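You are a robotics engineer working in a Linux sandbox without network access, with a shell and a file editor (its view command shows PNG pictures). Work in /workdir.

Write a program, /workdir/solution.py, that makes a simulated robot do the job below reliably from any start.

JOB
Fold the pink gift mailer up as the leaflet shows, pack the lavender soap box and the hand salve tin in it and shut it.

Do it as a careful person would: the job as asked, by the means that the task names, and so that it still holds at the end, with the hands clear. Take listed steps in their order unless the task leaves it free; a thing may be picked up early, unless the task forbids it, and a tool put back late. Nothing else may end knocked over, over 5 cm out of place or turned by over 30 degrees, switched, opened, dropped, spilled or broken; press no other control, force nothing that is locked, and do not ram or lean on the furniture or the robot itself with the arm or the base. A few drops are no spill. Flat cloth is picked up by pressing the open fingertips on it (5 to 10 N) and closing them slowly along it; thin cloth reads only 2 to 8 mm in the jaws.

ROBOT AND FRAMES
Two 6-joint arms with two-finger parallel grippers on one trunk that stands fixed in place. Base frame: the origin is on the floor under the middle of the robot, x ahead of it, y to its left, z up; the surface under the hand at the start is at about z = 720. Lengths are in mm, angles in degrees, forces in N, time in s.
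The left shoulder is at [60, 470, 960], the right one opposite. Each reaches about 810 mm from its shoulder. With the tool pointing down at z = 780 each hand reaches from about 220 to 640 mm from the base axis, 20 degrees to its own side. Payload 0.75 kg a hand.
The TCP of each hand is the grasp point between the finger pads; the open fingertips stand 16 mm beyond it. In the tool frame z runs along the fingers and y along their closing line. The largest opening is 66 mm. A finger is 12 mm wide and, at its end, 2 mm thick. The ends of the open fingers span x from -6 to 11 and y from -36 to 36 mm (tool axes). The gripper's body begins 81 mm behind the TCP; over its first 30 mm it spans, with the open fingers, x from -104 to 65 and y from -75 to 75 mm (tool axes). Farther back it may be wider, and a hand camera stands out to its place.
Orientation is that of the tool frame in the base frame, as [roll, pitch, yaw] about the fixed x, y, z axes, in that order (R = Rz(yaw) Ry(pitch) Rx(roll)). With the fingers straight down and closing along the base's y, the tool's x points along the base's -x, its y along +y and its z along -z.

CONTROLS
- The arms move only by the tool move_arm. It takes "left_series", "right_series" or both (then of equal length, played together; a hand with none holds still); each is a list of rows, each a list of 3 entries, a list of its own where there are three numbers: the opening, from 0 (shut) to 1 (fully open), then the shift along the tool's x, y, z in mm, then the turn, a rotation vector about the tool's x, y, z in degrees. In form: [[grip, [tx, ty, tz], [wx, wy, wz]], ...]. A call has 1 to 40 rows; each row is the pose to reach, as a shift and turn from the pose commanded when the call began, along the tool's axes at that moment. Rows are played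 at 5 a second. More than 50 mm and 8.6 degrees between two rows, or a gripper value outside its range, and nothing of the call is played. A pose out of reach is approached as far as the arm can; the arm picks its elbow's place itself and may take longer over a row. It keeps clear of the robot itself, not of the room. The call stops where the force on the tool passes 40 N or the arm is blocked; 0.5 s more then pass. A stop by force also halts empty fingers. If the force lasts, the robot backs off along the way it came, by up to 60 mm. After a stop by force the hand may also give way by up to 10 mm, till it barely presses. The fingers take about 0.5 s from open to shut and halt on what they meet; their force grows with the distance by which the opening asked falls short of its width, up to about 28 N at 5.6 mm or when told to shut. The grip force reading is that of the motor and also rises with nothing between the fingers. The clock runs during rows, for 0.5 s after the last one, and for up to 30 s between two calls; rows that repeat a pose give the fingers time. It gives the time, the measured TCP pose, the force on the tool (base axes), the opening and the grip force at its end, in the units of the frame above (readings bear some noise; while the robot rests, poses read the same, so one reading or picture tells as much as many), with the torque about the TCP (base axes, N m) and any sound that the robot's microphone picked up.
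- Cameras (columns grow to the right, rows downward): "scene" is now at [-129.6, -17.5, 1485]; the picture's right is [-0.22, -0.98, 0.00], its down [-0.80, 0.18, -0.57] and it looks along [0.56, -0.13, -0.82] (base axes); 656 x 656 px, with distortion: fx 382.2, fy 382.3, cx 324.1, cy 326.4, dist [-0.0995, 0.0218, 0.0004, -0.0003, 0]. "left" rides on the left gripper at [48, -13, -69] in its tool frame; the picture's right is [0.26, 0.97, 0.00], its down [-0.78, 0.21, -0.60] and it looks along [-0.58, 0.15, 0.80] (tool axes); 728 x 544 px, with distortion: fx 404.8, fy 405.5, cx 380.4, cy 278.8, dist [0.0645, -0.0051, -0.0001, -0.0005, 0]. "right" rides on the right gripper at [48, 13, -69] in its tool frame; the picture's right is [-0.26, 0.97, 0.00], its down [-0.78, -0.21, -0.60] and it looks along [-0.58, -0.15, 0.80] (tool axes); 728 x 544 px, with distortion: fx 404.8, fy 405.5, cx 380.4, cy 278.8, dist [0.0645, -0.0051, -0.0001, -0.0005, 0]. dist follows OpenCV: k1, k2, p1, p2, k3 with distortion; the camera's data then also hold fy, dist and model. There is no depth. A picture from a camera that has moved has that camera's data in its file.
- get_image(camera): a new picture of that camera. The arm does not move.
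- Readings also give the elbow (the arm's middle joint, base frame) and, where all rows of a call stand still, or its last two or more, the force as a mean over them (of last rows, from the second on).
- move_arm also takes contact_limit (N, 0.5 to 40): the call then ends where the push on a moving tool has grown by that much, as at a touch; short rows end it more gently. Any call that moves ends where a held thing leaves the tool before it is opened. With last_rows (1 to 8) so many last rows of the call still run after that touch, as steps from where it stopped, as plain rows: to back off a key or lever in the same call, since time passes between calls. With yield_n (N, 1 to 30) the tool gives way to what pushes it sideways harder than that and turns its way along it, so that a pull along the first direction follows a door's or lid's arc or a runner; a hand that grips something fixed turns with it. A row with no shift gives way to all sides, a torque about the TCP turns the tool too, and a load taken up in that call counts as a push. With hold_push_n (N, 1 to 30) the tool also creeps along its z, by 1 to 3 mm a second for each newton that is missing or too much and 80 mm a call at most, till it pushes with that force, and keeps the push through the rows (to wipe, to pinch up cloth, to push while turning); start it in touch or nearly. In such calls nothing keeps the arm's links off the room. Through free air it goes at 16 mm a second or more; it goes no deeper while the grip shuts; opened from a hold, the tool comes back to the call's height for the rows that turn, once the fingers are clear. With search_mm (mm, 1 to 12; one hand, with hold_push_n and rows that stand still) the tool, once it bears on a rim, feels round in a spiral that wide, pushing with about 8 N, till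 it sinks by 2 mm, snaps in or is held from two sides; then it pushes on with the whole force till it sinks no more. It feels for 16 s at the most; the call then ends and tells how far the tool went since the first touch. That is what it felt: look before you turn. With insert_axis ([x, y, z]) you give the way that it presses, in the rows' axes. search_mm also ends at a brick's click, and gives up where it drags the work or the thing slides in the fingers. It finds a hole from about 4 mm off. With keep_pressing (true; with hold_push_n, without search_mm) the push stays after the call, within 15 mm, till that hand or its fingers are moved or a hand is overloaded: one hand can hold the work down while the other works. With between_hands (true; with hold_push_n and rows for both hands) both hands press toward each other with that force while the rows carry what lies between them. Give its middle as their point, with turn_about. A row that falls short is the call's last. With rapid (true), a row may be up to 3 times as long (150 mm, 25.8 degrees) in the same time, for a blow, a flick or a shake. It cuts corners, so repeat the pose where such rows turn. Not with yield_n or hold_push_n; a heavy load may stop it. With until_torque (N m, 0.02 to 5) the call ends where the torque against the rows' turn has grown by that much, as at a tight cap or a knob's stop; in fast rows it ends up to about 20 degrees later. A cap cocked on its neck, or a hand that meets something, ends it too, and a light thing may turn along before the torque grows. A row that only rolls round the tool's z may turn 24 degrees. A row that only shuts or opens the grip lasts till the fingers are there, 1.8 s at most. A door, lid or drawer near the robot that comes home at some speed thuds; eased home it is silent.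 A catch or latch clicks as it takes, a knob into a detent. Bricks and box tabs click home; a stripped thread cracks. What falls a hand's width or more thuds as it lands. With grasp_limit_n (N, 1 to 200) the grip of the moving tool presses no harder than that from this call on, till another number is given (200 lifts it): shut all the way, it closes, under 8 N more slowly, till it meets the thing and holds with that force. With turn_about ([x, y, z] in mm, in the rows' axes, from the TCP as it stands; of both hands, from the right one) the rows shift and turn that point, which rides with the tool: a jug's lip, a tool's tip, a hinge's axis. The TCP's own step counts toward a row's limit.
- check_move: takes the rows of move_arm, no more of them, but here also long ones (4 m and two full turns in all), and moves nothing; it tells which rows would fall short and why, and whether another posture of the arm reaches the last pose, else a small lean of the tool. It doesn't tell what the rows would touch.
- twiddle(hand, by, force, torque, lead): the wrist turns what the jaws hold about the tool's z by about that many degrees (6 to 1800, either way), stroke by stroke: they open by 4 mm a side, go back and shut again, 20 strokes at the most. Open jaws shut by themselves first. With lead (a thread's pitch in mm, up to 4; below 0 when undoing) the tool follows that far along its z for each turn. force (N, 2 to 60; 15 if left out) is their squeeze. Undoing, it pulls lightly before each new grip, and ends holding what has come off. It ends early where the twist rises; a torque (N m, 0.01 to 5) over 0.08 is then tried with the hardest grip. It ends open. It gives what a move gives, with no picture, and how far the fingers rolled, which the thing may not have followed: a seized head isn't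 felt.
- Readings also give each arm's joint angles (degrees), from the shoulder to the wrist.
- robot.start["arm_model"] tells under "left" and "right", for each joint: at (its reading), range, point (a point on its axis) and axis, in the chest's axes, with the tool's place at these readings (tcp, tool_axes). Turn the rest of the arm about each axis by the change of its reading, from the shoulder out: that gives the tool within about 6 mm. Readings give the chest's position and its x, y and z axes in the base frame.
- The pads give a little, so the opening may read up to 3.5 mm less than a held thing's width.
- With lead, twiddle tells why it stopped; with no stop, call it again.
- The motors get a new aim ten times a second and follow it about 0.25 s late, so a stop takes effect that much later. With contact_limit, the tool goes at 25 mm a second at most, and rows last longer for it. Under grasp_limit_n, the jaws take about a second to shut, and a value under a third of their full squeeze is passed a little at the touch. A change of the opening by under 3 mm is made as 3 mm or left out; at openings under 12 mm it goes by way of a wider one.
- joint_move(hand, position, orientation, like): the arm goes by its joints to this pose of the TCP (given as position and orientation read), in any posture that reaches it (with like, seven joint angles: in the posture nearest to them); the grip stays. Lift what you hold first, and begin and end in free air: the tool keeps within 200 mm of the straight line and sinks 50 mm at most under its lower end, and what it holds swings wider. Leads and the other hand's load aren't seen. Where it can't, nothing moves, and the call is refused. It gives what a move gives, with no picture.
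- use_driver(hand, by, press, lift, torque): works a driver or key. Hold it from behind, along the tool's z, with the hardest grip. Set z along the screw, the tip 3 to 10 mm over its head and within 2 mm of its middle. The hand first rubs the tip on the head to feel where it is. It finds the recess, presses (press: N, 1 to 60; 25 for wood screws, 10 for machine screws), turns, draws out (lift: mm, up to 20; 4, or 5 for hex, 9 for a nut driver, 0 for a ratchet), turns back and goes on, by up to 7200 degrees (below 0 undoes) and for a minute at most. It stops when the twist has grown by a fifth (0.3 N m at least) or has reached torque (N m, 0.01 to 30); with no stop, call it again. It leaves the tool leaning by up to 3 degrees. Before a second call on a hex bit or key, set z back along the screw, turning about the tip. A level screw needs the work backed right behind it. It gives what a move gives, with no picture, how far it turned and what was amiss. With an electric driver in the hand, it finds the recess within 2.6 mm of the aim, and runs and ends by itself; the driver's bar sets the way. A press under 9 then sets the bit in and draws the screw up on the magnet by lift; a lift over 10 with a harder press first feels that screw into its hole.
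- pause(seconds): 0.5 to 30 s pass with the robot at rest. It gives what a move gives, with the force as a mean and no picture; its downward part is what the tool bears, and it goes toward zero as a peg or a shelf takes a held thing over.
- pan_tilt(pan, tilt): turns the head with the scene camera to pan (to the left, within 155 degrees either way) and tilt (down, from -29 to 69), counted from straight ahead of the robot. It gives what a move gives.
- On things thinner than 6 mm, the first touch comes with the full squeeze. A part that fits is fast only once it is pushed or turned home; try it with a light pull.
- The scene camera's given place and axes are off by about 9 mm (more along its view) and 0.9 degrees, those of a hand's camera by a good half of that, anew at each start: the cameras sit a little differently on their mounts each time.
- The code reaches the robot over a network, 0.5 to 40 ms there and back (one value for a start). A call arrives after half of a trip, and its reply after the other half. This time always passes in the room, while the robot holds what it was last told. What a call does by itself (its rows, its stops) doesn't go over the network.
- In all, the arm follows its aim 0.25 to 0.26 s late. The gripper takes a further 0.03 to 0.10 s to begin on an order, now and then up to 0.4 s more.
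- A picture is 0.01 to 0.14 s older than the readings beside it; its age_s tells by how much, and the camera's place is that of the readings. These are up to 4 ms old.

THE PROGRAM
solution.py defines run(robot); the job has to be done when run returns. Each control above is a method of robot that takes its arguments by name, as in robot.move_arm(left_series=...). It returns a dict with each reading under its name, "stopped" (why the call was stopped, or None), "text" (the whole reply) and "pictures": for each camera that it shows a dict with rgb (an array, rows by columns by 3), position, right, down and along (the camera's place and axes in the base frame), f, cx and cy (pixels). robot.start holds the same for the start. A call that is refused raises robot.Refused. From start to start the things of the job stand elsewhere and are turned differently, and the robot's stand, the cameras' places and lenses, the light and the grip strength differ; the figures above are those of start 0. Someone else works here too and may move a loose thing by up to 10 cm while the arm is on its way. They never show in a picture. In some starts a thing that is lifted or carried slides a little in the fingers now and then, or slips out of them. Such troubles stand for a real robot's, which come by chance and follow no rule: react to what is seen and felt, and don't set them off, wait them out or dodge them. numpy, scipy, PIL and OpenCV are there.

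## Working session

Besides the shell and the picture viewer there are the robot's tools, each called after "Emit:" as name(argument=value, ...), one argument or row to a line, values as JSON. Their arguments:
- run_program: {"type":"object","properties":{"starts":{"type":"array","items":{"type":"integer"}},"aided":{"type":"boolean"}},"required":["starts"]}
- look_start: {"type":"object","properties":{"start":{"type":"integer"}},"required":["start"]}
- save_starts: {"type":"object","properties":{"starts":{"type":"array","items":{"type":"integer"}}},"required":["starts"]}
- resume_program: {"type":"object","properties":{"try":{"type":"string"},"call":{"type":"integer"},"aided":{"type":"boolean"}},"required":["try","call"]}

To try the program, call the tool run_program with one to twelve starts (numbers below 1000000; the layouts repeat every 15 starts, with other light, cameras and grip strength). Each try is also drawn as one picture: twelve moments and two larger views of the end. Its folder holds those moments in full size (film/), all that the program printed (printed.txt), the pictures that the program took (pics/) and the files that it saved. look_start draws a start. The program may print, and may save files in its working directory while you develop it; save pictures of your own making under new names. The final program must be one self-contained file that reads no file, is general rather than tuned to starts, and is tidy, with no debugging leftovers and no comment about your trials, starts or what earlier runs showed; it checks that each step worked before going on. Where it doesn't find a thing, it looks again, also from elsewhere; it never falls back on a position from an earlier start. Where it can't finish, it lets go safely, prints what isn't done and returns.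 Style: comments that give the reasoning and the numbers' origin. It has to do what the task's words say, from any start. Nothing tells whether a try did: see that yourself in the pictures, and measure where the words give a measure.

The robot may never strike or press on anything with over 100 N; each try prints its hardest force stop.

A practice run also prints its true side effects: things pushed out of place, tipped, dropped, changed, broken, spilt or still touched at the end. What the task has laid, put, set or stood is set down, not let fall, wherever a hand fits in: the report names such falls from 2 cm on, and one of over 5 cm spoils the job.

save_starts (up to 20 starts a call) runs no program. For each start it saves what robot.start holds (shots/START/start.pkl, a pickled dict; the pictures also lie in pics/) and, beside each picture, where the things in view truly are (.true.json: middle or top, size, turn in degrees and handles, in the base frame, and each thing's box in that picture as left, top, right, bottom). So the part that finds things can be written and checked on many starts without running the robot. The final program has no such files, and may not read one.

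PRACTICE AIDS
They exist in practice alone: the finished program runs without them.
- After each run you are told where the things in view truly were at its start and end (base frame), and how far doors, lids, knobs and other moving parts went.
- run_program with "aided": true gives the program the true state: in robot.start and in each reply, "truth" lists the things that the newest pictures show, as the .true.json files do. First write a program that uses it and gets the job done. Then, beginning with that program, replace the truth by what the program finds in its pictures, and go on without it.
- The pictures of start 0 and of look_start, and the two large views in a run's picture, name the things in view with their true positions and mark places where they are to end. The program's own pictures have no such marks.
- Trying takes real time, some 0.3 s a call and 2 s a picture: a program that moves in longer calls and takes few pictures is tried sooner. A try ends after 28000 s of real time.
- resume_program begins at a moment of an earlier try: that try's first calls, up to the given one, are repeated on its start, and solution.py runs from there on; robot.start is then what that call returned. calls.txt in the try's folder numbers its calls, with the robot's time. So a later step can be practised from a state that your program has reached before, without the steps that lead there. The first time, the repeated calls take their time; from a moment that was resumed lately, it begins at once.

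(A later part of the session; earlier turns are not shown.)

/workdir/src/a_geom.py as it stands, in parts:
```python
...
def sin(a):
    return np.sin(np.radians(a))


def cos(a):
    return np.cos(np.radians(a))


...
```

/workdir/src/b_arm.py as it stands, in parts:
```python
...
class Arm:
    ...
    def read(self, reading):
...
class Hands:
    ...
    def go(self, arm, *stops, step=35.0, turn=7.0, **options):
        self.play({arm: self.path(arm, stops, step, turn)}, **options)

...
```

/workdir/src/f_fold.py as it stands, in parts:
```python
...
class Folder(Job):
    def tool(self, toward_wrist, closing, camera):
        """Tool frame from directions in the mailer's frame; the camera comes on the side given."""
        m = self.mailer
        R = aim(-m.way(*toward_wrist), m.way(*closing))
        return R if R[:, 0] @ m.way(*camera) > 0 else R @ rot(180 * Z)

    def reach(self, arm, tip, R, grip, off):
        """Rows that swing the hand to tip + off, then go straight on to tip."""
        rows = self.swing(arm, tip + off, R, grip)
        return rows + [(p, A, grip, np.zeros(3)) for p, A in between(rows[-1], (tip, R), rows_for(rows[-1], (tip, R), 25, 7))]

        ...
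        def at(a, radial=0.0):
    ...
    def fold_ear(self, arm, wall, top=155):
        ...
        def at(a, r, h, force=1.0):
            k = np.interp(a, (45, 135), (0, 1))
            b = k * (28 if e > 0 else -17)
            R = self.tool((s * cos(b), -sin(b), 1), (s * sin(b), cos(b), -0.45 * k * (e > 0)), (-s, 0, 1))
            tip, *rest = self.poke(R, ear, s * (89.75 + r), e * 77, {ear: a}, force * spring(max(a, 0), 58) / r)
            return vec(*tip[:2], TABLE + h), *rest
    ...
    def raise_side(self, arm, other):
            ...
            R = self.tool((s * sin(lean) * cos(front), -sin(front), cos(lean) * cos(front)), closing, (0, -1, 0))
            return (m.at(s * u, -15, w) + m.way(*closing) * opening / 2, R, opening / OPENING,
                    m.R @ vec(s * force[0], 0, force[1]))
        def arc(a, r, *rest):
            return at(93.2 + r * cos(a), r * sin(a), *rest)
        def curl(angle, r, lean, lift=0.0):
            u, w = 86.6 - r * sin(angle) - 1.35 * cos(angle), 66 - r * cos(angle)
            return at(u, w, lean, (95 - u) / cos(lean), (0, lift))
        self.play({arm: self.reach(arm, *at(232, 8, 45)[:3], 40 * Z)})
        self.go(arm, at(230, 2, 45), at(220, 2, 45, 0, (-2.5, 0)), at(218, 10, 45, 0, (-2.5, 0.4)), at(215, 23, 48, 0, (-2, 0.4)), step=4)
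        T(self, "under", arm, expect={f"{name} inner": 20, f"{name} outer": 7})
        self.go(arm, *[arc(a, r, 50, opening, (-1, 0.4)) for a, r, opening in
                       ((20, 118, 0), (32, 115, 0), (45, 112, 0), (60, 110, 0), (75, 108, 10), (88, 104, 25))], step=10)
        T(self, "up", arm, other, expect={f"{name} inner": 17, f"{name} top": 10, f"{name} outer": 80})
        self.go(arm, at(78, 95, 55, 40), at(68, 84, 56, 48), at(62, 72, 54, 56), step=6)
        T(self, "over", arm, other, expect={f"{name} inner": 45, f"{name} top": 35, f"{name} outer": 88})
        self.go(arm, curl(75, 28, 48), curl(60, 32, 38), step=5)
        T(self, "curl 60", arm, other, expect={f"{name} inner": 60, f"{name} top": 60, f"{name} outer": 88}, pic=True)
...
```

```bash
cd /workdir && cat src/g_pack.py dev/e30.py dev/harness.py dev/build.py dev/dry.py dev/geo.py dev/mont.py
```

```text
class Packer(Folder):
    def pack(self, name, u):
        arm, m = self.right, self.mailer
        centre, yaw = self.find(name)
        placing = self.tool((0, -sin(20), cos(20)), (1, 0, 0), (0, -1, 0))
        def ease(R):
            q = arm.joints(centre, R, 1)
            return -np.inf if q is None else min(q[4], 40) - 0.1 * np.abs(q - arm.joints(m.at(u, 0, 90), placing, 1)).sum()
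        turns = range(0, 360, 30) if yaw is None else (yaw - m.yaw - 90, yaw - m.yaw + 90)
        R = max((rot(turn * Z) @ placing for turn in turns), key=ease)
        tip = centre + 6 * Z + 8 * R[:, 2] * vec(1, 1, 0)
        self.play({arm: self.reach(arm, tip, R, 1.0, 70 * Z)})
        T(self, "at", arm)
        self.go(arm, (None, None, 0.0), (), (), (), grasp_limit_n=8)
        T(self, "gripped", arm)
        height = arm.pose()[0][2] - centre[2]
        spot = m.at(u, -5, CARD + height)
        self.go(arm, (tip + 25 * Z,), (m.at(190, -10, 45 + height), placing), (m.at(150, -10, 85 + height),),
                (spot + 82 * Z,), step=25)
        T(self, "over", arm)
        self.go(arm, (spot + 8 * Z,), step=15)
        self.go(arm, (spot, None, None, -2 * Z), (), step=3)
        T(self, "down", arm, pic=True)
        spot = arm.pose()[0] - m.way(np.sign(u), 0, 0) * 2
        self.go(arm, (spot, None, (arm.width + 7) / OPENING, 0), (spot + 85 * Z,), step=15, grasp_limit_n=200)
        self.go(arm, (m.at(240, -30, 120),))
        T(self, "packed", arm)

    def beside(self, arm, lean=15, camera=-1):
        return self.tool((-arm.side * cos(lean), 0, sin(lean)), (0, 1, 0), (0, 0, camera))

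    def pinch(self, arm, panel, u, v, R):
        self.play({arm: self.reach(arm, self.mailer.on(panel, -arm.side * u, v, CARD / 2), R, 0.5, -90 * R[:, 2])})
        self.go(arm, (None, None, 0.0), (), (None, None, None, -8 * Z))

    def unpinch(self, arm):
        self.go(arm, (None, None, None, 0), (None, None, 0.5), (arm.goal[0] - 110 * arm.goal[1][:, 2],))

    def fold_wing(self, arm):
        """Fold a wing of the held lid right over with one finger, and squeeze it against the other."""
        s, m, R = -arm.side, self.mailer, self.beside(arm)
        panel = arm.name + " wing"
        A, t = m.frame("lid")
        hinge, o, n = t + A @ vec(81.7 * s, 190, CARD / 2), s * A[:, 0], A[:, 2]
        off = m.way(s, 0, 0.2) * 60
        def at(along, ahead, opening, force=2.0):
            normal = unit(n * along - o * ahead)
            return hinge + along * o + (ahead - opening / 2) * n, R, opening / OPENING, force * normal
        self.play({arm: self.reach(arm, *at(36, -22, 10)[:3], off)})
        self.go(arm, *[at(*k) for k in ((36, 0, 25), (36, 18, 42), (32, 37, 58), (18, 46, 64), (2, 48, 64), (-20, 43, 56), (-35, 26, 34))],
                (hinge - 36 * o + n * CARD / 2, None, 0.0, 0), (), step=10)
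        T(self, f"{panel} squeezed", arm, expect={panel: 178})
        self.go(arm, at(-33, 30, 45, 0), at(-15, 47, 64, 0), at(10, 48, 64, 0), at(30, 45, 64, 0), step=12)
        self.go(arm, (arm.goal[0] + off,))
        self.mailer = m.folded({panel: 86})
        T(self, f"{panel} free", arm, expect={panel: 86})

    def hold_rim(self):
        self.press(self.left, -94.5, -18, self.tool((-sin(35), 0, cos(35)), (0, 1, 0), (1, 0, 1)), 1.0, 15, w=65.8 - 6 * sin(35))

    def fold_flaps(self):
        right, left = self.right, self.left
        self.pinch(left, "lid", 54, 166, self.beside(left))
        T(self, "pinched", left)
        self.fold_wing(right)
        self.go(right, (self.mailer.at(190, 30, 220),))
        self.pinch(right, "tuck", 60, 277, self.beside(right, 25, 1))
        T(self, "pinched", right)
        self.unpinch(left)
        self.fold_wing(left)
        self.update()
        mark(self, "wings")
        self.hold_rim()
        m = self.mailer
        A, t = m.frame("tuck")
        spot, R = A.T @ (right.goal[0] - t), A.T @ right.goal[1]
        def at(angle):
            A, t = m.folded({"tuck": angle}).frame("tuck")
            return t + A @ spot, A @ R, None, 0
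        self.go(right, *[at(a) for a in range(0, 101, 10)], turn=5)
        T(self, "tuck 100", right, left, expect={"tuck": 100}, pic=True)
        self.take(self.robot.pause(seconds=6))
        self.go(right, *[at(a) for a in range(90, 59, -10)])
        self.unpinch(right)
        self.go(right, (m.at(200, 20, 240),))
        self.mailer = m.folded({"tuck": 60})
        self.update()
        T(self, "flaps", right, left, expect={"tuck": 60}, pic=True)

    def shut(self):
        arm, other, m = self.right, self.left, self.mailer
        def held(tilt):
            lean = np.interp(tilt, (-48, 0, 20), (60, 25, 14))
            R = self.tool((sin(lean), -cos(lean) * sin(tilt), cos(lean) * cos(tilt)), (0, cos(tilt), sin(tilt)), (-1, 0, 0))
            return R, m.way(0, -cos(tilt), -sin(tilt))
        def push(angle, tilt, v=220, opening=OPENING, gap=0.0, force=1.0):
            """The back fingertip on the lid."""
            R, ahead = held(tilt)
            A, t = m.folded({"lid": angle}).frame("lid")
            back = t + A @ vec(0, v, -gap - 6 * abs(A[:, 2] @ R[:, 0]))
            return back + ahead * opening / 2, R, opening / OPENING, force * A[:, 2]
        def pinch(angle, fold):
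            """The ridge between lid and tuck in the middle between the fingertips."""
            R, ahead = held(min(angle + fold / 2 - 90, 18))
            f = m.folded({"lid": angle, "tuck": fold})
            front, n = f.on("tuck", 0, 269), f.frame("lid")[0][:, 2]
            opening = (front - f.on("lid", 0, 200)) @ n / (ahead @ n)
            return front - ahead * opening / 2, R, opening / OPENING, np.interp(fold, (60, 100), (0.5, 2.2)) * f.frame("tuck")[0][:, 2]
        self.play({arm: self.reach(arm, *push(0, -48, gap=8)[:3], m.way(0.3, 0.5, 0.8) * 70)})
        T(self, "behind", arm, pic=True)
        self.go(arm, *[push(a, a - 50) for a in (0, 10, 20, 30, 40, 48)], step=6)
        T(self, "lid 48", arm, other, expect={"lid": 48}, pic=True)
        mark(self, "lid48")
        self.go(arm, *[pinch(48, a) for a in (60, 70, 80, 90)], step=5)
        T(self, "tuck 90", arm, other, expect={"lid": 48, "tuck": 90}, pic=True)
        self.go(arm, *[pinch(48, a) for a in (97, 104, 111, 118)], step=5)
        T(self, "tuck 118", arm, other, expect={"lid": 48, "tuck": 118}, pic=True)
        self.go(arm, pinch(54, 118), pinch(60, 118), step=5)
        T(self, "lid 60", arm, other, expect={"lid": 60, "tuck": 118}, pic=True)
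        self.go(arm, pinch(65, 116), pinch(70, 112), step=5)
        T(self, "in", arm, other, expect={"lid": 70, "tuck": 112}, pic=True)
        self.go(arm, push(71, 14, 195, 52), push(74, 10, 195), push(80, 10, 195), push(88, 10, 195), step=6)
        T(self, "lid 88", arm, expect={"lid": 88, "tuck": 90}, pic=True)
        mark(self, "lid88")
        self.go(arm, push(90, 10, 195, force=4), ())
        T(self, "press", arm, expect={"lid": 90, "tuck": 90})
        self.take(self.robot.pause(seconds=10))
        self.let_go(arm, (arm.goal[0] + 60 * Z,))
        self.let_go(other, (other.goal[0] + m.way(-1, 0, 1) * 100,))
        T(self, "free", arm)

    def find(self, name):
        self.scene()
        t = self.robot.truth.get(name) or {"centre": (311, -372), "yaw": -88} if "soap" in name else self.robot.truth.get(name) or {"centre": (404, -375)}
        return vec(*(t["centre"][:2] + self.toff[:2]), 724), t["yaw"] if "soap" in name else None


def run(robot):
    j=begin(robot); L,R=j.arms
    if not RESUME: j.calibrate(); j.update(); mark(j,'cal')
    for k in range(2):
        j.drag(NEAR); j.update(); m=j.mailer; print('at',m.x,m.y,m.yaw)
        if np.hypot(m.x-NEAR[0],m.y-NEAR[1])<10 and abs(m.yaw+90)<4: break
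    mark(j,'sq')
    j.start_ear(); j.move_on(MIDDLE); mark(j,'moved'); j.raise_back(); mark(j,'back')
    j.move_on(WORK); j.raise_front(); mark(j,'front')
    j.fold_ears(); mark(j,'ears')
    j.roll_wall(R,L); mark(j,'right')
    j.roll_wall(L,R); mark(j,'left')
    j.go(j.left,(j.left.goal[0]+vec(0,150,30),))
    j.update()
    j.pack('lavender soap box',-26); j.update()
    j.pack('hand salve tin',31); j.update(); mark(j,'packed')
    j.fold_flaps(); mark(j,'flaps')
    j.shut(); j.go(j.right,(j.right.goal[0]+vec(0,-150,40),))
    j.update(); print({k:j.mailer.folds[k] for k in('tuck','left wing','right wing','lid')})
import pickle, time, sys
np.set_printoptions(precision=1, suppress=True, linewidth=220)
class Spy:
    def __init__(s, robot, n=0):
        s.r=robot; s.start=robot.start; s.Refused=robot.Refused; s.n=n; s.truth={}; s.job=None
    def __getattr__(s, name):
        f=getattr(s.r,name)
        def call(**kw):
            r=f(**kw); s.n+=1
            for t in r.get('truth') or []: s.truth[t['name'].replace('pink gift mailer ','')]=dict(t,n=s.n)
            if name!='move_arm' and 'heard' in r['text']: print('   MSG',s.n,name,[l for l in r['text'].split('\n') if 'heard' in l])
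            if name=='move_arm':
                for l in r['text'].split('\n'):
                    if not l.startswith(('time','left_','right_','chest','head','left joints','right joints')): print('   MSG',s.n,l[:200])
            if name=='get_image' and s.job is not None:
                c=kw['camera']; j=s.job; arm=getattr(j,c) if c!='scene' else None
                pickle.dump(dict(pic=r['pictures'][c],cam=c,pose=arm.camera() if arm else getattr(j,'scene_pose',None),truth=r.get('truth'),hands=[(*a.pose(),a.width) for a in j.arms],mailer=(lambda m:(m.x,m.y,m.yaw,dict(m.folds)))(j.mailer) if getattr(j,'mailer',None) else None),open(f'p{s.n:03d}_{c}.pkl','wb'))
                cv2.imwrite(f'p{s.n:03d}_{c}.png',r['pictures'][c]['rgb'][...,::-1])
            return r
        return call
def dump(o):
    if isinstance(o,Mailer): return ('M',o.x,o.y,o.yaw,o.folds)
    return o
def mark(j,name):
    st={k:dump(v) for k,v in j.__dict__.items() if k not in('robot','arms','left','right','reply')}
    pickle.dump((j.robot.n,st,[a.__dict__ for a in j.arms]),open(f'state_{name}.pk','wb')); print('MARK',name,'call',j.robot.n,'t',j.reply.get('time'))
def begin(robot):
    if not RESUME:
        j=Packer(Spy(robot))
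    else:
        n,st,arms=pickle.loads(RESUME); j=Packer.__new__(Packer); j.robot=Spy(robot,n); j.arms=(Arm.__new__(Arm),Arm.__new__(Arm)); j.left,j.right=j.arms
        for a,d in zip(j.arms,arms): a.push=np.zeros(3); a.bearing=np.zeros(3); a.__dict__.update(d); a.log=[]
        for k,v in st.items(): setattr(j,k,Mailer(*v[1:]) if isinstance(v,tuple) and len(v) and isinstance(v[0],str) and v[0]=='M' else v)
        j.reply=robot.start
    j.robot.job=j; JOB.append(j)
    return j
SHORT={'front wall':'F','back wall':'B','lid':'lid','tuck flap':'tuck','right front ear':'rfe','right back ear':'rbe','left front ear':'lfe','left back ear':'lbe','right outer wall':'rO','right wall top':'rT','right inner wall':'rI','left outer wall':'lO','left wall top':'lT','left inner wall':'lI','right lid wing':'rW','left lid wing':'lW'}
def mine(k): return k.replace(' wall top',' top').replace(' wall','').replace(' flap','').replace('lid wing','wing')
def true_mailer(j):
    """the truth, carried into the calibrated frame"""
    t=j.robot.truth; P=[];Q=[]; old=getattr(j,'tfolds',{}); j.tfolds=old=old|{mine(k):t[k]['now'] for k in SHORT if k in t}
    if 'pink gift mailer' not in t: return j.mailer
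    b=t['pink gift mailer']
    for k in('right back ear','left back ear','right lid wing','left lid wing','right front ear','left front ear'):
        w='front wall' if 'front' in k else 'back wall'
        if k in t and w in t and t[k]['n']>t[w]['n'] and not b['tilt'] and abs(old.get('lid',0))<2 and t[w]['now']>40:
            a=rot(-b['yaw']*Z)@t[k]['axis']; a=a*np.sign(a[2]); t[w]=dict(t[w],n=t[k]['n'],now=np.degrees(np.arctan2(a[2],a[1]*(-1 if 'front' in k else 1)))); old[mine(w)]=t[w]['now']
    n=t['pink gift mailer']['n']; m0=Mailer(0,0,0,old)
    for k in SHORT:
        if k in t and t[k]['n']==n and mine(k) in('front','back','right outer','left outer'):
            P.append(m0.on(mine(k),*PANELS[mine(k)][1],1.35)[:2]); Q.append(t[k]['pivot'][:2])
    b=t['pink gift mailer']; P=np.array(P+[(0,0)]); Q=np.array(Q+[b['centre'][:2]])
    f=least_squares(lambda x:np.r_[(P@rot(x[2]*Z)[:2,:2].T+x[:2]-Q).ravel(),x[2]-b['yaw']],[*b['centre'][:2],b['yaw']]).x
    if not hasattr(j,'toff'): j.toff=vec(j.mailer.x,j.mailer.y,j.mailer.yaw)-f
    return Mailer(*(f+j.toff),old)
LAST={}; JOB=[]; SHOTS=[]; DRY=False
def T(j,tag='',*arms,pic=False,expect=None):
    t=j.robot.truth; b=t.get('pink gift mailer'); n=j.robot.n; M=j.mailer
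    m=true_mailer(j) if b else (M.folded(expect) if expect else M)
    if DRY and tag in('released','front','tuck left','flaps'): j.mailer=m
    if DRY and not hasattr(j,'toff'): j.toff=np.zeros(3)
    s=f"[{n}] {tag}: "+' '.join(f"{v}={t[k]['now']:.0f}" for k,v in SHORT.items() if k in t and abs(t[k]['now']-LAST.get(k,0))>.9); LAST.update({k:t[k]['now'] for k in SHORT if k in t and abs(t[k]['now']-LAST.get(k,0))>.9})
    if b: s+=f" | off {(M.R.T@(m.at(0,0)-M.at(0,0)))[:2]} {m.yaw-M.yaw:.1f}"+(f" tilt {b['tilt']} z {b['centre'][2]}" if b['tilt'] or b['centre'][2]>722 else '')
    H=[(*a.pose(),a.width) for a in j.arms]
    for a in arms:
        i=j.arms.index(a)
        if DRY: s+=f" | {a.name[0]} q {a.q.round().astype(int)} "+' '.join(clash(m,*H[i],1.0,H[1-i])); continue
        s+=f" | {a.name[0]} miss {(M.R.T@(a.pose()[0]-a.goal[0])).round()} F {(M.R.T@a.force).round()} w {a.width:.0f} ".replace('. ',' ').replace('.]',']')+' '.join(clash(m,*H[i],1.0,H[1-i]))
    print(' '.join(s.split()))
    if pic:
        im=np.vstack([draw(m,H,e,330,.8) for e in ((0.01,-1,.05),(1,.3,.7))]); cv2.putText(im,f'{n} {tag}',(3,15),0,.5,(0,0,0)); SHOTS.append(im)
        S=SHOTS[-10:]; S=S+[S[0]*0]*(-len(S)%5 if len(S)>5 else 0); cv2.imwrite('views.png',np.vstack([np.hstack(S[i:i+5]) for i in range(0,len(S),5)]))
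import sys,glob,pickle
exp=sys.argv[1]; res=None
if len(sys.argv)>2:
    res=open(glob.glob(f'/workdir/runs/{sys.argv[2]}*/state_{sys.argv[3]}.pk')[0],'rb').read(); print('resume',glob.glob(f'/workdir/runs/{sys.argv[2]}*/state_{sys.argv[3]}.pk')[0],'call',pickle.loads(res)[0])
s=''.join(open(f).read() for f in sorted(glob.glob('/workdir/src/[a-y]_*.py')))+f'RESUME={res!r}\n'+open('/workdir/dev/geo.py').read()+open('/workdir/dev/harness.py').read()+open(f'/workdir/dev/{exp}.py').read()
s+='''
_run=run
def run(robot):
    try: _run(robot)
    except Failed as e:
        if DRY: raise
        import traceback; print('FAILED',e,[(x.name,x.lineno) for x in traceback.extract_tb(e.__traceback__)][1:-2]); mark(JOB[0],'crash')
'''
compile(s,'solution.py','exec'); open('/workdir/solution.py','w').write(s)
"""Kinematic dry run of solution.py (resume builds only): checks reach and row limits."""
import runpy,pickle,os,sys,numpy as np
from scipy.spatial.transform import Rotation
g=runpy.run_path('/workdir/solution.py'); os.makedirs('/tmp/dry',exist_ok=True); os.chdir('/tmp/dry')
G=g['run'].__globals__; G['DRY']=True
for k in ('BAND','BAND_LOADED','SAG','GIVE'): G[k]=G[k]*0
g=G
st=pickle.load(open('/workdir/shots/12/start.pkl','rb'))
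class Fake:
    class Refused(Exception): pass
    def __init__(s):
        n,_,arms=pickle.loads(g['RESUME']); s.arms={}; s.t=0
        for d in arms:
            a=g['Arm'].__new__(g['Arm']); a.bearing=np.zeros(3); a.__dict__.update(d); s.arms[a.name]=a
        s.start=s.reply()
    def reply(s):
        r=dict(stopped=None,text='time',pictures=st['pictures'],time=s.t,truth=[])
        for n,a in s.arms.items():
            p,R=a.nominal(a.q); r[n+'_position']=p; r[n+'_orientation']=Rotation.from_matrix(R).as_euler('xyz',degrees=True)
            r[n+'_joint angles']=np.insert(a.q,2,0); r[n+'_gripper_width']=round(66*a.grip,1); r[n+'_wrist_force']=[0,0,0]; r[n+'_finger_force']=0; r[n+'_wrist_torque']=[0,0,0]
        return r
    def move_arm(s,**kw):
        for n,a in s.arms.items():
            if n+'_series' not in kw: continue
            p0,R0=a.command; last=(p0,R0); worst=tight=None
            for grip,t,w in kw[n+'_series']:
                p,R=p0+R0@np.array(t),R0@g['rot'](w)
                assert g['rows_for'](last,(p,R),50,8.6)==1,'row too long'
                q=a.solve(p,R,a.q); last=(p,R)
                if np.abs(q-a.q).max()>25: print('  DRY big joint step',n,(q-a.q).round(),q.round())
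                a.way=np.clip(a.way+(q-a.q)/.125,-1,1); a.q=q+g['SAG']*a.torques(q,np.zeros(3))[0]; a.grip=grip
                tip,A=a.pose()
                if not g['clear_of_deck'](tip,A): print('  DRY deck',n,tip.round())
                low=(tip+(g['BODY']-g['TIP'])@A.T)[:,2].min()
                B=tip+(g['BODY']-g['TIP'])@A.T; B=B[(B[:,1]<-262)&(B[:,0]>265)&(B[:,0]<475)]
                if len(B) and B[:,2].min()<752 and (worst is None or B[:,2].min()<worst[2]): worst=B[B[:,2].argmin()].round()
                mg=np.minimum(q-g['RANGE'][:,0],g['RANGE'][:,1]-q)
                if mg.min()<6 and (tight is None or mg.min()<tight[0]): tight=mg.min().round(1),q.round()
                if low<724: print('  DRY body low',n,tip.round(),low.round())
            where=lambda:[f'{x.name}:{x.lineno}' for x in __import__('traceback').extract_stack() if 'solution' in x.filename and x.name not in('send','play','go','call','both','run')]
            if worst is not None: print('  DRY tray',n,worst,where())
            if tight is not None: print('  DRY tight',n,*tight,where())
            a.command=last; k=len(kw[n+'_series'])
        s.t+=.5+.2*k
        return s.reply()
    def get_image(s,camera): return s.reply()
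    def pause(s,seconds): return s.reply()
    def pan_tilt(s,**kw): return s.reply()
    def joint_move(s,hand,position,orientation,like=None):
        a=s.arms[hand]; a.command=(np.array(position),Rotation.from_euler('xyz',orientation,degrees=True).as_matrix()); a.q=a.solve(*a.command,a.q if like is None else np.delete(like,2)); return s.reply()
if '-q' in sys.argv: g['run'].__globals__['T']=lambda *a,**k:None
f=Fake()
try: g['run'](f)
except G['Failed'] as e:
    import traceback; print('FAILED',e,[(x.name,x.lineno) for x in traceback.extract_tb(e.__traceback__)][1:-2]); tb=e.__traceback__
    while tb.tb_next: tb=tb.tb_next
    l=tb.tb_frame.f_locals
    if 'near' in l and 'tip' in l: a=l.get('arm',l['self']); print('near',l['near'],'solve',a.solve(l['tip']-l['R']@G['TIP'],l['R'],l['near'] if l['near'] is not None else 1))
    sys.exit()
if 1: print('dry ok, time',round(f.t))
from scipy.spatial import ConvexHull
def _box(x,y,z): return np.array([(a,b,c) for a in x for b in y for c in z],float)
def pieces(width):
    """convex pieces of the gripper, tool frame relative to TIP"""
    out={}
    for s in (1,-1):
        h=width/2
        out['f+' if s>0 else 'f-']=np.array([(x,s*(h+y),z) for x,y,z in [(-3,0,16),(9,0,16),(-3,2,16),(9,2,16),(-27,4,-50),(30,4,-50),(-27,30,-50),(30,30,-50),(-27,4,-78),(30,4,-78),(-27,36,-78),(30,36,-78)]],float)
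    out['rail']=_box((-37,32),(-75,75),(-78,-102)); out['d405']=np.array([(x,y,z) for y in(-30,30) for x,z in((-118,-120),(-95,-94),(-65,-115),(-75,-140),(-20,-125),(-20,-140))],float)
    out['cube']=_box((40,66),(-25,25),(-74,-97)); out['wrist']=_box((-30,35),(-35,35),(-102,-215))
    return {k:v-TIP for k,v in out.items()}
_H={}
def hulls(width):
    k=round(width)
    if k not in _H: _H[k]={n:(P,ConvexHull(P).equations,ConvexHull(P).simplices) for n,P in pieces(k).items()}
    return _H[k]
def _grid(o):
    o=np.float32(o); P=[(u,v) for u in np.arange(o[:,0].min(),o[:,0].max(),4) for v in np.arange(o[:,1].min(),o[:,1].max(),4) if cv2.pointPolygonTest(o,(float(u),float(v)),False)>=0]
    P+=[a+(b-a)*t for a,b in zip(o,np.roll(o,-1,0)) for t in np.arange(0,1,2/np.linalg.norm(b-a))]
    return np.column_stack([np.array(P),np.full(len(P),CARD/2)])
GRID={n:_grid(p[3]) for n,p in PANELS.items()}
def clash(m,tip,R,width,margin=0,other=None):
    out=[]
    for n,G in GRID.items():
        A,t=m.frame(n); P=(G@A.T+t-tip)@R
        for k,(V,E,_) in hulls(width).items():
            d=(P@E[:,:3].T+E[:,3]).max(1).min()-CARD/2
            if d<margin: out.append(f'{k}/{n}:{d:.0f}')
    for k,(V,E,_) in hulls(width).items():
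        W=V@R.T+tip
        if W[:,2].min()-TABLE<margin: out.append(f'{k}/table:{W[:,2].min()-TABLE:.0f}')
        if other:
            S=np.concatenate([W+(np.roll(W,i,0)-W)*t for i in range(1,len(W)//2+1) for t in(0,.25,.5,.75)])
            for k2,(V2,E2,_) in hulls(other[2]).items():
                d=(((S-other[0])@other[1])@E2[:,:3].T+E2[:,3]).max(1).min()
                if d<20: out.append(f'{k}/OTHER {k2}:{d:.0f}')
    return out
def draw(m,hands,eye=(0.5,-1,0.6),size=420,scale=1.05):
    e=m.R@unit(eye); r=unit(np.cross(Z,e)); u=np.cross(e,r); c=m.at(0,0,70); im=np.full((size,size,3),235,np.uint8); zb=np.full((size,size),-1e9); yy,xx=np.mgrid[:size,:size]
    def poly(P,col,edge):
        Q=np.column_stack([size/2+scale*(P-c)@r,size/2-scale*(P-c)@u,(P-c)@e]); n=np.cross(Q[1]-Q[0],Q[-1]-Q[0])
        if abs(n[2])<1e-6: return
        k=np.zeros((size,size),np.uint8); cv2.fillPoly(k,[np.int32(Q[:,:2].round())],1)
        if edge: cv2.polylines(k,[np.int32(Q[:,:2].round())],True,2)
        z=np.clip(Q[0,2]-(n[0]*(xx-Q[0,0])+n[1]*(yy-Q[0,1]))/n[2],Q[:,2].min(),Q[:,2].max()); ok=(k>0)&(z>zb-.5); zb[ok]=z[ok]
        sh=.55+.45*abs(unit(np.cross(P[1]-P[0],P[-1]-P[0]))@unit([.3,.5,1])); im[ok]=np.array(col)*sh; im[ok&(k==2)]=(60,40,90)
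    for n,p in PANELS.items(): poly(np.array([m.on(n,*q,CARD/2) for q in p[3]]),(200,170,255),True)
    for (tip,R,w),col in zip(hands,((200,140,90),(110,170,110))):
        for V,E,S in hulls(w).values():
            for s in S: poly(V[s]@R.T+tip,col,False)
    return im
import sys
from PIL import Image, ImageDraw
def mont(files,cols=2,scale=1.0,out='/workdir/pics/m.png',rot=False,crop=None):
    ims=[Image.open(f).convert('RGB') for f in files]
    if crop: ims=[i.crop(crop) for i in ims]
    ims=[i.rotate(180) if rot else i for i in ims]
    ims=[i.resize((int(i.width*scale),int(i.height*scale)),Image.LANCZOS) for i in ims]
    w=max(i.width for i in ims);h=max(i.height for i in ims)
    W=Image.new('RGB',(cols*w,((len(ims)+cols-1)//cols)*h))
    for k,(i,f) in enumerate(zip(ims,files)):
        ImageDraw.Draw(i).text((3,3),f.split('/')[-1],fill=(255,255,0)); W.paste(i,((k%cols)*w,(k//cols)*h))
    W.save(out)
if __name__=='__main__':
    a=sys.argv[1:]; rot='-r' in a; a=[x for x in a if x!='-r']
    mont(a[2:],int(a[0]),float(a[1]),rot=rot)
```

```bash
cd /workdir && python3 - <<'E'
p='src/f_fold.py'; s=open(p).read()
s=s.replace("self.reach(arm, *at(232, 8, 45)[:3], 40 * Z)","self.reach(arm, *at(232, 8, 37)[:3], 40 * Z)")
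s=s.replace("self.go(arm, at(230, 2, 45), at(220, 2, 45, 0, (-2.5, 0)), at(218, 10, 45, 0, (-2.5, 0.4)), at(215, 23, 48, 0, (-2, 0.4)), step=4)","self.go(arm, at(230, 2, 37), at(220, 2, 37, 0, (-2.5, 0)), at(218, 10, 40, 0, (-2.5, 0.4)), at(215, 23, 45, 0, (-2, 0.4)), step=4)")
s=s.replace("R = self.tool((s * cos(b), -sin(b), 1), (s * sin(b)","R = self.tool((s * cos(b), -sin(b), 1.25 - 0.25 * k), (s * sin(b)")
open(p,'w').write(s)
E
python3 dev/build.py e30 062 cal && python3 dev/dry.py | cut -c1-230
```

```text
resume /workdir/runs/062_start2/state_cal.pk call 31
at 298.0 18.0 -90.0
MARK sq call 37 t 10.9
   press left h 0.0 slant -0.0 -> 0.0 F [0. 0. 0.]
[45] nipped: | r q [50 44 87 -3 43 54] f+/right back ear:-1 f-/right back ear:-0
[46] tilted: | r q [ 58 63 48 -18 90 60]
   press right h 0.0 slant -0.0 -> -0.0 F [0. 0. 0.]
at 350.0 10.0 -96.0
MARK moved call 56 t 46.80000000000001
   press left h 0.0 slant 5.3 -> 5.3 F [0. 0. 0.]
[64] under: | r q [ 26 50 82 -127 -59 165] f-/right back ear:1
[65] in: | r q [ 29 51 80 -126 -59 168]
[66] pinched: | r q [ 28 50 81 -126 -59 168] f+/right back ear:-1 f-/right back ear:-1 | l q [ 44 45 94 66 26 -108] f+/floor:-0 f-/floor:-0
   press left h 0.0 slant 0.0 -> -0.0 F [0. 0. 0.]
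[71] rolled: | r q [ 44 32 112 -113 -13 6] f+/right back ear:-1 f-/right back ear:-1
[73] pressed: | r q [ 44 32 112 -113 -13 6] f+/right back ear:-1 f-/right back ear:-1
[78] released: | r q [ 31 -3 116 3 67 31]
MARK back call 78 t 81.9
   press right h 0.0 slant 0.0 -> -0.0 F [0. 0. 0.]
at 402.0 14.999999999999998 -89.99999999999999
[91] nipped: | r q [ 59 46 82 1 51 150] f+/front:-1 f-/front:-1
[92] tilted: | r q [ 48 62 52 26 88 133]
[96] 60: | r q [ 64 56 51 -9 67 158] f-/front:0 | l q [ 24 41 109 73 43 -135] f+/left outer:0 f+/left top:0 f-/left top:0 f-/left inner:0
[97] 143: | r q [ 63 59 50 -21 61 163] f-/front:0
[99] pressed: | r q [ 63 61 49 -21 61 163] f-/front:0
[102] front: | r q [ 44 14 112 -8 46 141] | l q [ 24 41 109 73 43 -135] f+/left outer:0 f+/left top:0 f-/left top:0 f-/left inner:0
MARK front call 102 t 133.0
[105] 45: | r q [30 44 97 69 36 65] f-/right back ear:-2
[106] 105: | r q [ 38 42 105 105 22 63] f+/right back ear:0 f-/right back ear:-0
[107] right back ear: | r q [ 43 44 100 126 16 60] f+/right back ear:-0 f-/right back ear:-0
  DRY tray right [ 416. -263.  751.] ['fold_ears:837', 'fold_ear:827']
[109] left: | r q [ 28 35 113 86 32 59]
[111] 45: | r q [ 35 38 112 85 31 52] f+/right front ear:-1
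[112] 105: | r q [35 44 99 74 41 55] f+/right front ear:0 f-/right front ear:0
[113] right front ear: | r q [38 47 94 73 45 56] f+/right back ear:-0 f-/right front ear:-1
[115] left: | r q [ 27 36 112 74 40 51]
   press right h -0.0 slant -0.0 -> 0.0 F [0. 0. 0.]
[122] 45: | l q [ 27 42 102 67 37 61] f+/left back ear:-2 f-/left back ear:1
[123] 105: | l q [ 36 40 110 105 24 57] f+/left back ear:0 f-/left back ear:0
[124] left back ear: | l q [ 41 42 106 126 19 54] f+/left back ear:-0 f-/left back ear:-0
[126] left: | l q [ 24 34 116 82 33 55]
[128] 45: | l q [ 32 36 117 83 32 47] f-/left front ear:-1
[129] 105: | l q [ 33 42 104 72 41 51] f+/left front ear:0 f-/left front ear:0
[130] left front ear: | l q [36 45 99 71 45 51] f-/left back ear:-0 f+/left front ear:-0
[132] left: | l q [ 24 34 115 71 41 48]
[134] ears:
MARK ears call 134 t 190.90000000000003
   press left h 0.0 slant 0.0 -> -0.0 F [0. 0. 0.]
[142] nipped: | r q [ 40 39 98 5 42 -141] f+/right inner:-1 f-/right inner:-0
[143] tilted: | r q [ 50 53 71 -16 81 -123]
   press left h 0.0 slant -4.1 -> -4.1 F [0. 0. 0.]
[150] held: | l q [ 47 45 92 42 24 102] f+/floor:1 f-/floor:1 rail/front:1
  DRY big joint step right [  7.  -1.   5.  27.  -2. -16.] [ 45.  19. 138. 145.  24.  20.]
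MARK rightsq call 155 t 246.60000000000002
  DRY tray right [ 426. -322.  750.] ['roll_wall:961', 'raise_side:907']
[157] under: | r q [ 19 36 119 86 43 -55] f+/right inner:0
[158] up: | r q [ 32 31 110 86 41 -36] f+/right inner:1 | l q [ 47 45 92 42 24 102] f+/floor:1 f-/floor:1 rail/front:1
[159] over: | r q [ 34 40 107 99 42 -49] f-/right front ear:-2 f-/right outer:0 f+/right inner:-3 | l q [ 47 45 92 42 24 102] f+/floor:1 f-/floor:1 rail/front:1
[160] curl 60: | r q [ 40 38 104 75 26 -22] f-/right front ear:-2 f-/right outer:-0 f+/right inner:-2 d405/right wing:-8 | l q [ 47 45 92 42 24 102] f+/floor:1 f-/floor:1 rail/front:1
MARK right60 call 161 t 265.8
[162] curl 45: | r q [48 37 99 18 20 37] f-/right front ear:-3 f-/right outer:0 f+/right inner:-0
[163] curl 32: | r q [ 53 40 91 -11 34 65] f-/right front ear:-3 f-/right outer:0 f+/right inner:-0
[164] curl 22: | r q [ 56 43 85 -18 43 70] f-/right front ear:-4 f-/right outer:0 f+/right inner:-1
MARK right22 call 164 t 269.30000000000007
[165] curl 0: | r q [ 55 41 88 -18 43 69] f-/right front ear:-4 f-/right outer:1 f+/right inner:0
[166] squeezed: | r q [ 55 41 88 -18 43 69] f-/right front ear:-7
[168] slid: | r q [ 55 42 88 -18 42 70] f-/right front ear:-8
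[169] rolled: | r q [ 55 34 87 -15 50 66]
[172] seated: | r q [ 54 35 91 -16 39 65]
MARK right call 173 t 282.90000000000015
[182] nipped: | l q [ 38 36 104 2 39 -144] f+/left inner:-1 f-/left inner:-1
[183] tilted: | l q [ 49 49 79 -20 76 -123]
[186] held: | r q [ 55 40 88 -19 43 70] f-/right front ear:-6
MARK leftsq call 191 t 325.2000000000002
[193] under: | l q [ 15 35 122 80 44 -57] f-/left inner:0
[194] up: | l q [ 29 29 114 82 42 -40] f-/left inner:1 | r q [ 55 40 88 -19 43 70] f-/right front ear:-6
[195] over: | l q [ 32 39 111 95 44 -52] f+/left front ear:-2 f+/left outer:1 f-/left inner:-2 | r q [ 55 40 88 -19 43 70] f-/right front ear:-6
[196] curl 60: | l q [ 38 35 109 76 27 -29] f+/left front ear:-2 f+/left outer:-0 f-/left inner:-1 d405/left wing:-8 | r q [ 55 40 88 -19 43 70] f-/right front ear:-6
MARK left60 call 197 t 344.00000000000017
[198] curl 45: | l q [ 47 34 106 21 17 29] f+/left front ear:-3 f+/left outer:0 f-/left inner:-1
[199] curl 32: | l q [ 52 37 98 -15 29 64] f+/left front ear:-3 f+/left outer:0 f-/left inner:-1
[200] curl 22: | l q [ 55 40 93 -22 39 70] f+/left front ear:-4 f+/left outer:0 f-/left inner:-0
MARK left22 call 200 t 347.5000000000002
[201] curl 0: | l q [ 54 38 95 -22 38 70] f+/left front ear:-4 f+/left outer:0 f-/left inner:0
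[202] squeezed: | l q [ 54 38 95 -22 38 70] f+/left front ear:-7
[204] slid: | l q [ 54 39 95 -23 37 70] f+/left front ear:-8
[205] rolled: | l q [ 54 30 94 -19 46 65]
[208] seated: | l q [ 52 31 98 -19 35 65]
MARK left call 209 t 361.1000000000003
[213] at: | r q [ 33 24 132 -25 38 145]
[214] gripped: | r q [ 33 24 132 -25 38 145]
[215] over: | r q [ 62 56 46 -16 69 67]
[217] down: | r q [ 62 63 47 -17 61 70]
[219] packed: | r q [ 45 11 120 -21 37 62]
[222] at: | r q [ 24 32 113 -22 46 134]
[223] gripped: | r q [ 24 32 113 -22 46 134]
[224] over: | r q [ 59 43 70 -17 57 68]
[226] down: | r q [ 59 52 71 -20 49 73]
[228] packed: | r q [ 45 11 120 -21 37 62]
MARK packed call 229 t 399.20000000000033
[231] pinched: | l q [ 25 48 93 99 63 -140] f+/lid:-2 f-/lid:-2 f+/left wing:-2 f-/left wing:-1
[233] right wing squeezed: | r q [ 29 47 88 103 59 -134] f+/lid:-0 f-/lid:-3 f+/right wing:-2 f-/right wing:-3
[235] right wing free: | r q [ 14 38 105 95 69 -141]
[238] pinched: | r q [28 34 85 82 55 70] f+/tuck:-2 f-/tuck:-2
[241] left wing squeezed: | l q [ 26 45 93 98 61 -136] f+/lid:-3 f-/lid:-0 f+/left wing:-3 f-/left wing:-1
[243] left wing free: | l q [ 11 37 107 89 71 -142]
MARK wings call 244 t 445.4000000000003
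   press left h 0.0 slant -0.0 -> 0.0 F [0. 0. 0.]
[248] tuck 100: | r q [ 38 40 114 154 72 -87] f+/tuck:-2 f-/tuck:-2 f-/right wing:-3 | l q [ 36 30 109 59 33 77]
[253] flaps: | r q [ 16 11 131 118 57 -29] | l q [ 36 30 109 59 33 77]
MARK flaps call 253 t 465.30000000000035
[254] behind: | r q [ 31 57 52 77 77 126]
[255] lid 48: | r q [ 50 35 78 27 49 127] f+/lid:0 f-/tuck:1 | l q [ 36 30 109 59 33 77]
MARK lid48 call 255 t 475.9000000000003
[256] tuck 90: | r q [ 51 37 75 20 48 131] f+/lid:-0 f-/tuck:-0 | l q [ 36 30 109 59 33 77]
[257] tuck 118: | r q [ 56 37 76 -4 44 148] f+/lid:-0 f-/tuck:-0 | l q [ 36 30 109 59 33 77]
[258] lid 60: | r q [ 58 38 79 -7 41 151] f+/lid:-0 f-/tuck:-0 | l q [ 36 30 109 59 33 77]
[259] in: | r q [ 58 39 80 -8 38 153] f+/lid:-0 f-/tuck:0 | l q [ 36 30 109 59 33 77]
[260] lid 88: | r q [ 56 39 83 8 36 141] f+/lid:0
MARK lid88 call 260 t 484.8000000000003
[261] press: | r q [ 56 40 83 8 35 141] f+/lid:1
[264] free: | r q [ 56 34 81 7 43 142]
{'tuck': 60, 'left wing': 86, 'right wing': 86, 'lid': -0.0}
dry ok, time 490
```

Emit:
resume_program(
  try="runs/062_start2",
  call=31,
  aided=true,
)

```text
start 2: the program ran to its end; ended at 628 s after 237 calls; force stops 0; side effects: none; picture: runs/064_start2/film.png
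truly, at the start (base frame, mm): pink gift mailer middle [350.0, -28.0, 721.0], turned -55.0 degrees; lavender soap box middle [315.0, -350.0, 733.0], turned -93.0 degrees; pink gift mailer inside top [354.0, -26.0, 723.0], turned -55.0 degrees; hand salve tin middle [407.0, -362.0, 732.0], turned -97.0 degrees; pink gift mailer back wall middle [425.0, 24.0, 721.0], turned to -0.0 degrees (shut 90.0, open 0.0); pink gift mailer left outer wall middle [279.0, 74.0, 721.0], turned to -0.0 degrees (shut 90.0, open 0.0); pink gift mailer left back ear middle [357.0, 118.0, 721.0], turned to 0.0 degrees (shut 90.0, open 0.0); pink gift mailer front wall middle [276.0, -80.0, 721.0], turned to 0.0 degrees (shut 90.0, open 0.0); pink gift mailer left wall top middle [259.0, 103.0, 721.0], turned to 0.0 degrees (shut 90.0, open 0.0); pink gift mailer left front ear middle [211.0, 16.0, 721.0], turned to -0.0 degrees (shut 90.0, open 0.0); bamboo gift tray middle [360.0, -356.0, 725.0], turned -97.0 degrees; pink gift mailer right outer wall middle [422.0, -131.0, 721.0], turned to -0.0 degrees (shut 90.0, open 0.0); pink gift mailer lid middle [498.0, 74.0, 721.0], turned to -0.0 degrees (shut 90.0, open 0.0); pink gift mailer right back ear middle [490.0, -73.0, 721.0], turned to 0.0 degrees (shut 90.0, open 0.0); pink gift mailer left inner wall middle [239.0, 131.0, 721.0], turned to 0.0 degrees (shut 90.0, open 0.0); pink gift mailer left lid wing middle [438.0, 161.0, 721.0], turned to 0.0 degrees (shut 90.0, open 0.0)
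truly, at the end (base frame, mm): pink gift mailer middle [410.0, 26.0, 721.0], turned -90.0 degrees; lavender soap box middle [400.0, 57.0, 732.0], turned -1.0 degrees; pink gift mailer left lid wing middle [406.0, 108.0, 795.0], turned to 90.3 degrees (shut 90.0, open 0.0); pink gift mailer left wall top middle [410.0, 116.0, 784.0], turned to 92.7 degrees (shut 90.0, open 0.0); pink gift mailer right lid wing middle [407.0, -56.0, 795.0], turned to 90.6 degrees (shut 90.0, open 0.0); pink gift mailer right wall top middle [411.0, -64.0, 785.0], turned to 84.9 degrees (shut 90.0, open 0.0); pink gift mailer left outer wall middle [410.0, 120.0, 753.0], turned to 89.6 degrees (shut 90.0, open 0.0); pink gift mailer left inner wall middle [410.0, 112.0, 753.0], turned to 86.6 degrees (shut 90.0, open 0.0); pink gift mailer left back ear middle [442.0, 116.0, 751.0], turned to 89.5 degrees (shut 90.0, open 0.0); pink gift mailer right outer wall middle [411.0, -67.0, 753.0], turned to 89.6 degrees (shut 90.0, open 0.0); pink gift mailer right inner wall middle [411.0, -60.0, 754.0], turned to 94.4 degrees (shut 90.0, open 0.0); pink gift mailer tuck flap middle [347.0, 26.0, 828.0], turned to 65.9 degrees (shut 90.0, open 0.0); pink gift mailer left front ear middle [320.0, 142.0, 722.0], turned to 0.9 degrees (shut 90.0, open 0.0); pink gift mailer right front ear middle [322.0, -91.0, 722.0], turned to 0.9 degrees (shut 90.0, open 0.0); pink gift mailer lid middle [419.0, 26.0, 814.0], turned to 57.4 degrees (shut 90.0, open 0.0); pink gift mailer back wall middle [469.0, 27.0, 753.0], turned to 91.1 degrees (shut 90.0, open 0.0)
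truly, parts that move: pink gift mailer back wall turns from 90 (shut) to 0 (open) degrees: -0 at the start, -0 to 145.8 on the way, 91.1 at the end; pink gift mailer left outer wall turns from 90 (shut) to 0 (open) degrees: -0 at the start, -5.2 to 90.4 on the way, 89.6 at the end; pink gift mailer left back ear turns from 90 (shut) to 0 (open) degrees: 0 at the start, -22.4 to 158.5 on the way, 89.5 at the end; pink gift mailer front wall turns from 90 (shut) to 0 (open) degrees: 0 at the start, 0 to 1.3 on the way, 0.6 at the end; pink gift mailer left wall top turns from 90 (shut) to 0 (open) degrees: 0 at the start, -0.3 to 98.7 on the way, 92.7 at the end; pink gift mailer left front ear turns from 90 (shut) to 0 (open) degrees: -0 at the start, -0 to 1.4 on the way, 0.9 at the end; pink gift mailer right outer wall turns from 90 (shut) to 0 (open) degrees: -0 at the start, -0.1 to 90.7 on the way, 89.6 at the end; pink gift mailer lid turns from 90 (shut) to 0 (open) degrees: -0 at the start, -0.7 to 91.5 on the way, 57.4 at the end
-0 f+/left wing:-0
[235] right wing squeezed: B=90 rW=172 lW=-1 | off [0. 1.] -0.6 tilt 1 z 722.0 | r miss [ 4 1 -5] F [ 7 -6 4] w 6 f+/right wing:-2
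[237] right wing free: rW=91 | off [0.1 1. ] -0.6 | r miss [ 1 0 -4] F [-1 3 -2] w 64
[240] pinched: | off [0.6 0.9] -0.7 | r miss [-2 2 -6] F [-1 0 10] w 2 f+/tuck:1 f-/tuck:-1
[243] left wing squeezed: lW=172 | off [0.2 0.9] -0.0 | l miss [-2 -0 0] F [-6 -6 4] w 6 f+/lid:-0 f-/left wing:-1
[245] left wing free: lW=90 | off [0.1 1. ] -0.4 | l miss [1 0 0] F [ 2 4 -2] w 64
MARK wings call 246 t 561.3
   press left h -1.9 slant 0.0 -> -0.1 F [ 1.2  1.2 16.9]
[250] tuck 100: lid=5 tuck=95 | off [-0.6 1. ] 0.5 | r miss [-3 -3 1] F [ 4 -3 6] w 2 f+/tuck:-0 f-/tuck:-0 f-/right wing:0 | l miss [-1 -0 -0] F [-2 0 18] w 64 f+/left outer:-1 f-/left outer:-0 f+/left top:-1 f-/left top:-0
[255] flaps: lid=1 tuck=56 | off [0. 0.] 0.0 | r miss [ 0 -0 -5] F [-1 0 -1] w 33 | l miss [-2 -1 -0] F [-1 1 18] w 64 f+/left outer:-1 f-/left outer:-0 f+/left top:-1 f-/left top:-0
MARK flaps call 255 t 588.5
[256] behind: | off [0. 0.] 0.0 | r miss [-2 -3 -6] F [-5 7 -2] w 66 f-/tuck:1
[257] lid 48: B=91 lid=46 tuck=58 | off [ 2. -3.] -1.9 | r miss [ 0 0 -3] F [-4 5 -0] w 66 f+/lid:-0 f-/tuck:1 | l miss [-2 -1 -0] F [ 0 2 16] w 64 f+/left outer:-1 f-/left outer:1 f+/left top:-1 f-/left top:1
MARK lid48 call 257 t 599.8
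[258] tuck 90: lid=51 tuck=92 | off [ 2.5 -3.9] -2.3 | r miss [-2 -3 -2] F [-3 -1 2] w 48 f-/tuck:0 | l miss [-2 -1 -0] F [-0 1 18] w 64 f+/left outer:-1 f+/left top:-1
[259] tuck 118: B=90 lid=52 tuck=117 | off [0.5 0.9] 0.4 | r miss [-2 -2 0] F [-1 -3 4] w 34 f-/tuck:0 | l miss [-2 -0 -0] F [-1 1 17] w 64 f+/left outer:-0 f-/left outer:-0 f+/left top:-0 f-/left top:-0
[260] lid 60: lid=60 tuck=121 | off [0.5 0.9] 0.4 | r miss [-1 2 -1] F [-2 -2 4] w 42 f+/lid:1 f-/tuck:0 | l miss [-2 -1 -0] F [-2 1 16] w 64 f+/left outer:-0 f-/left outer:-1 f+/left top:-0 f-/left top:-1
[261] in: lid=68 tuck=117 | off [0.5 0.9] 0.4 | r miss [-1 3 2] F [-0 -3 7] w 51 f+/lid:0 f-/tuck:-0 | l miss [-2 -0 -0] F [-1 1 16] w 64 f+/left outer:-0 f-/left outer:-0 f+/left top:-0 f-/left top:-0
[262] lid 88: lid=89 tuck=66 | off [0.5 0.9] 0.4 | r miss [ 1 3 -3] F [-0 2 3] w 66 f+/lid:-0
MARK lid88 call 262 t 611.6
[263] press: lid=92 | off [0.5 0.9] 0.4 | r miss [ 1 2 -4] F [-0 2 5] w 66 f+/lid:-1
[266] free: B=91 lid=57 | off [0.7 0.2] 0.3 | r miss [-3 2 -0] F [-3 2 -1] w 66
{'tuck': 65.9, 'left wing': 90.3, 'right wing': 90.6, 'lid': 57.4}
```

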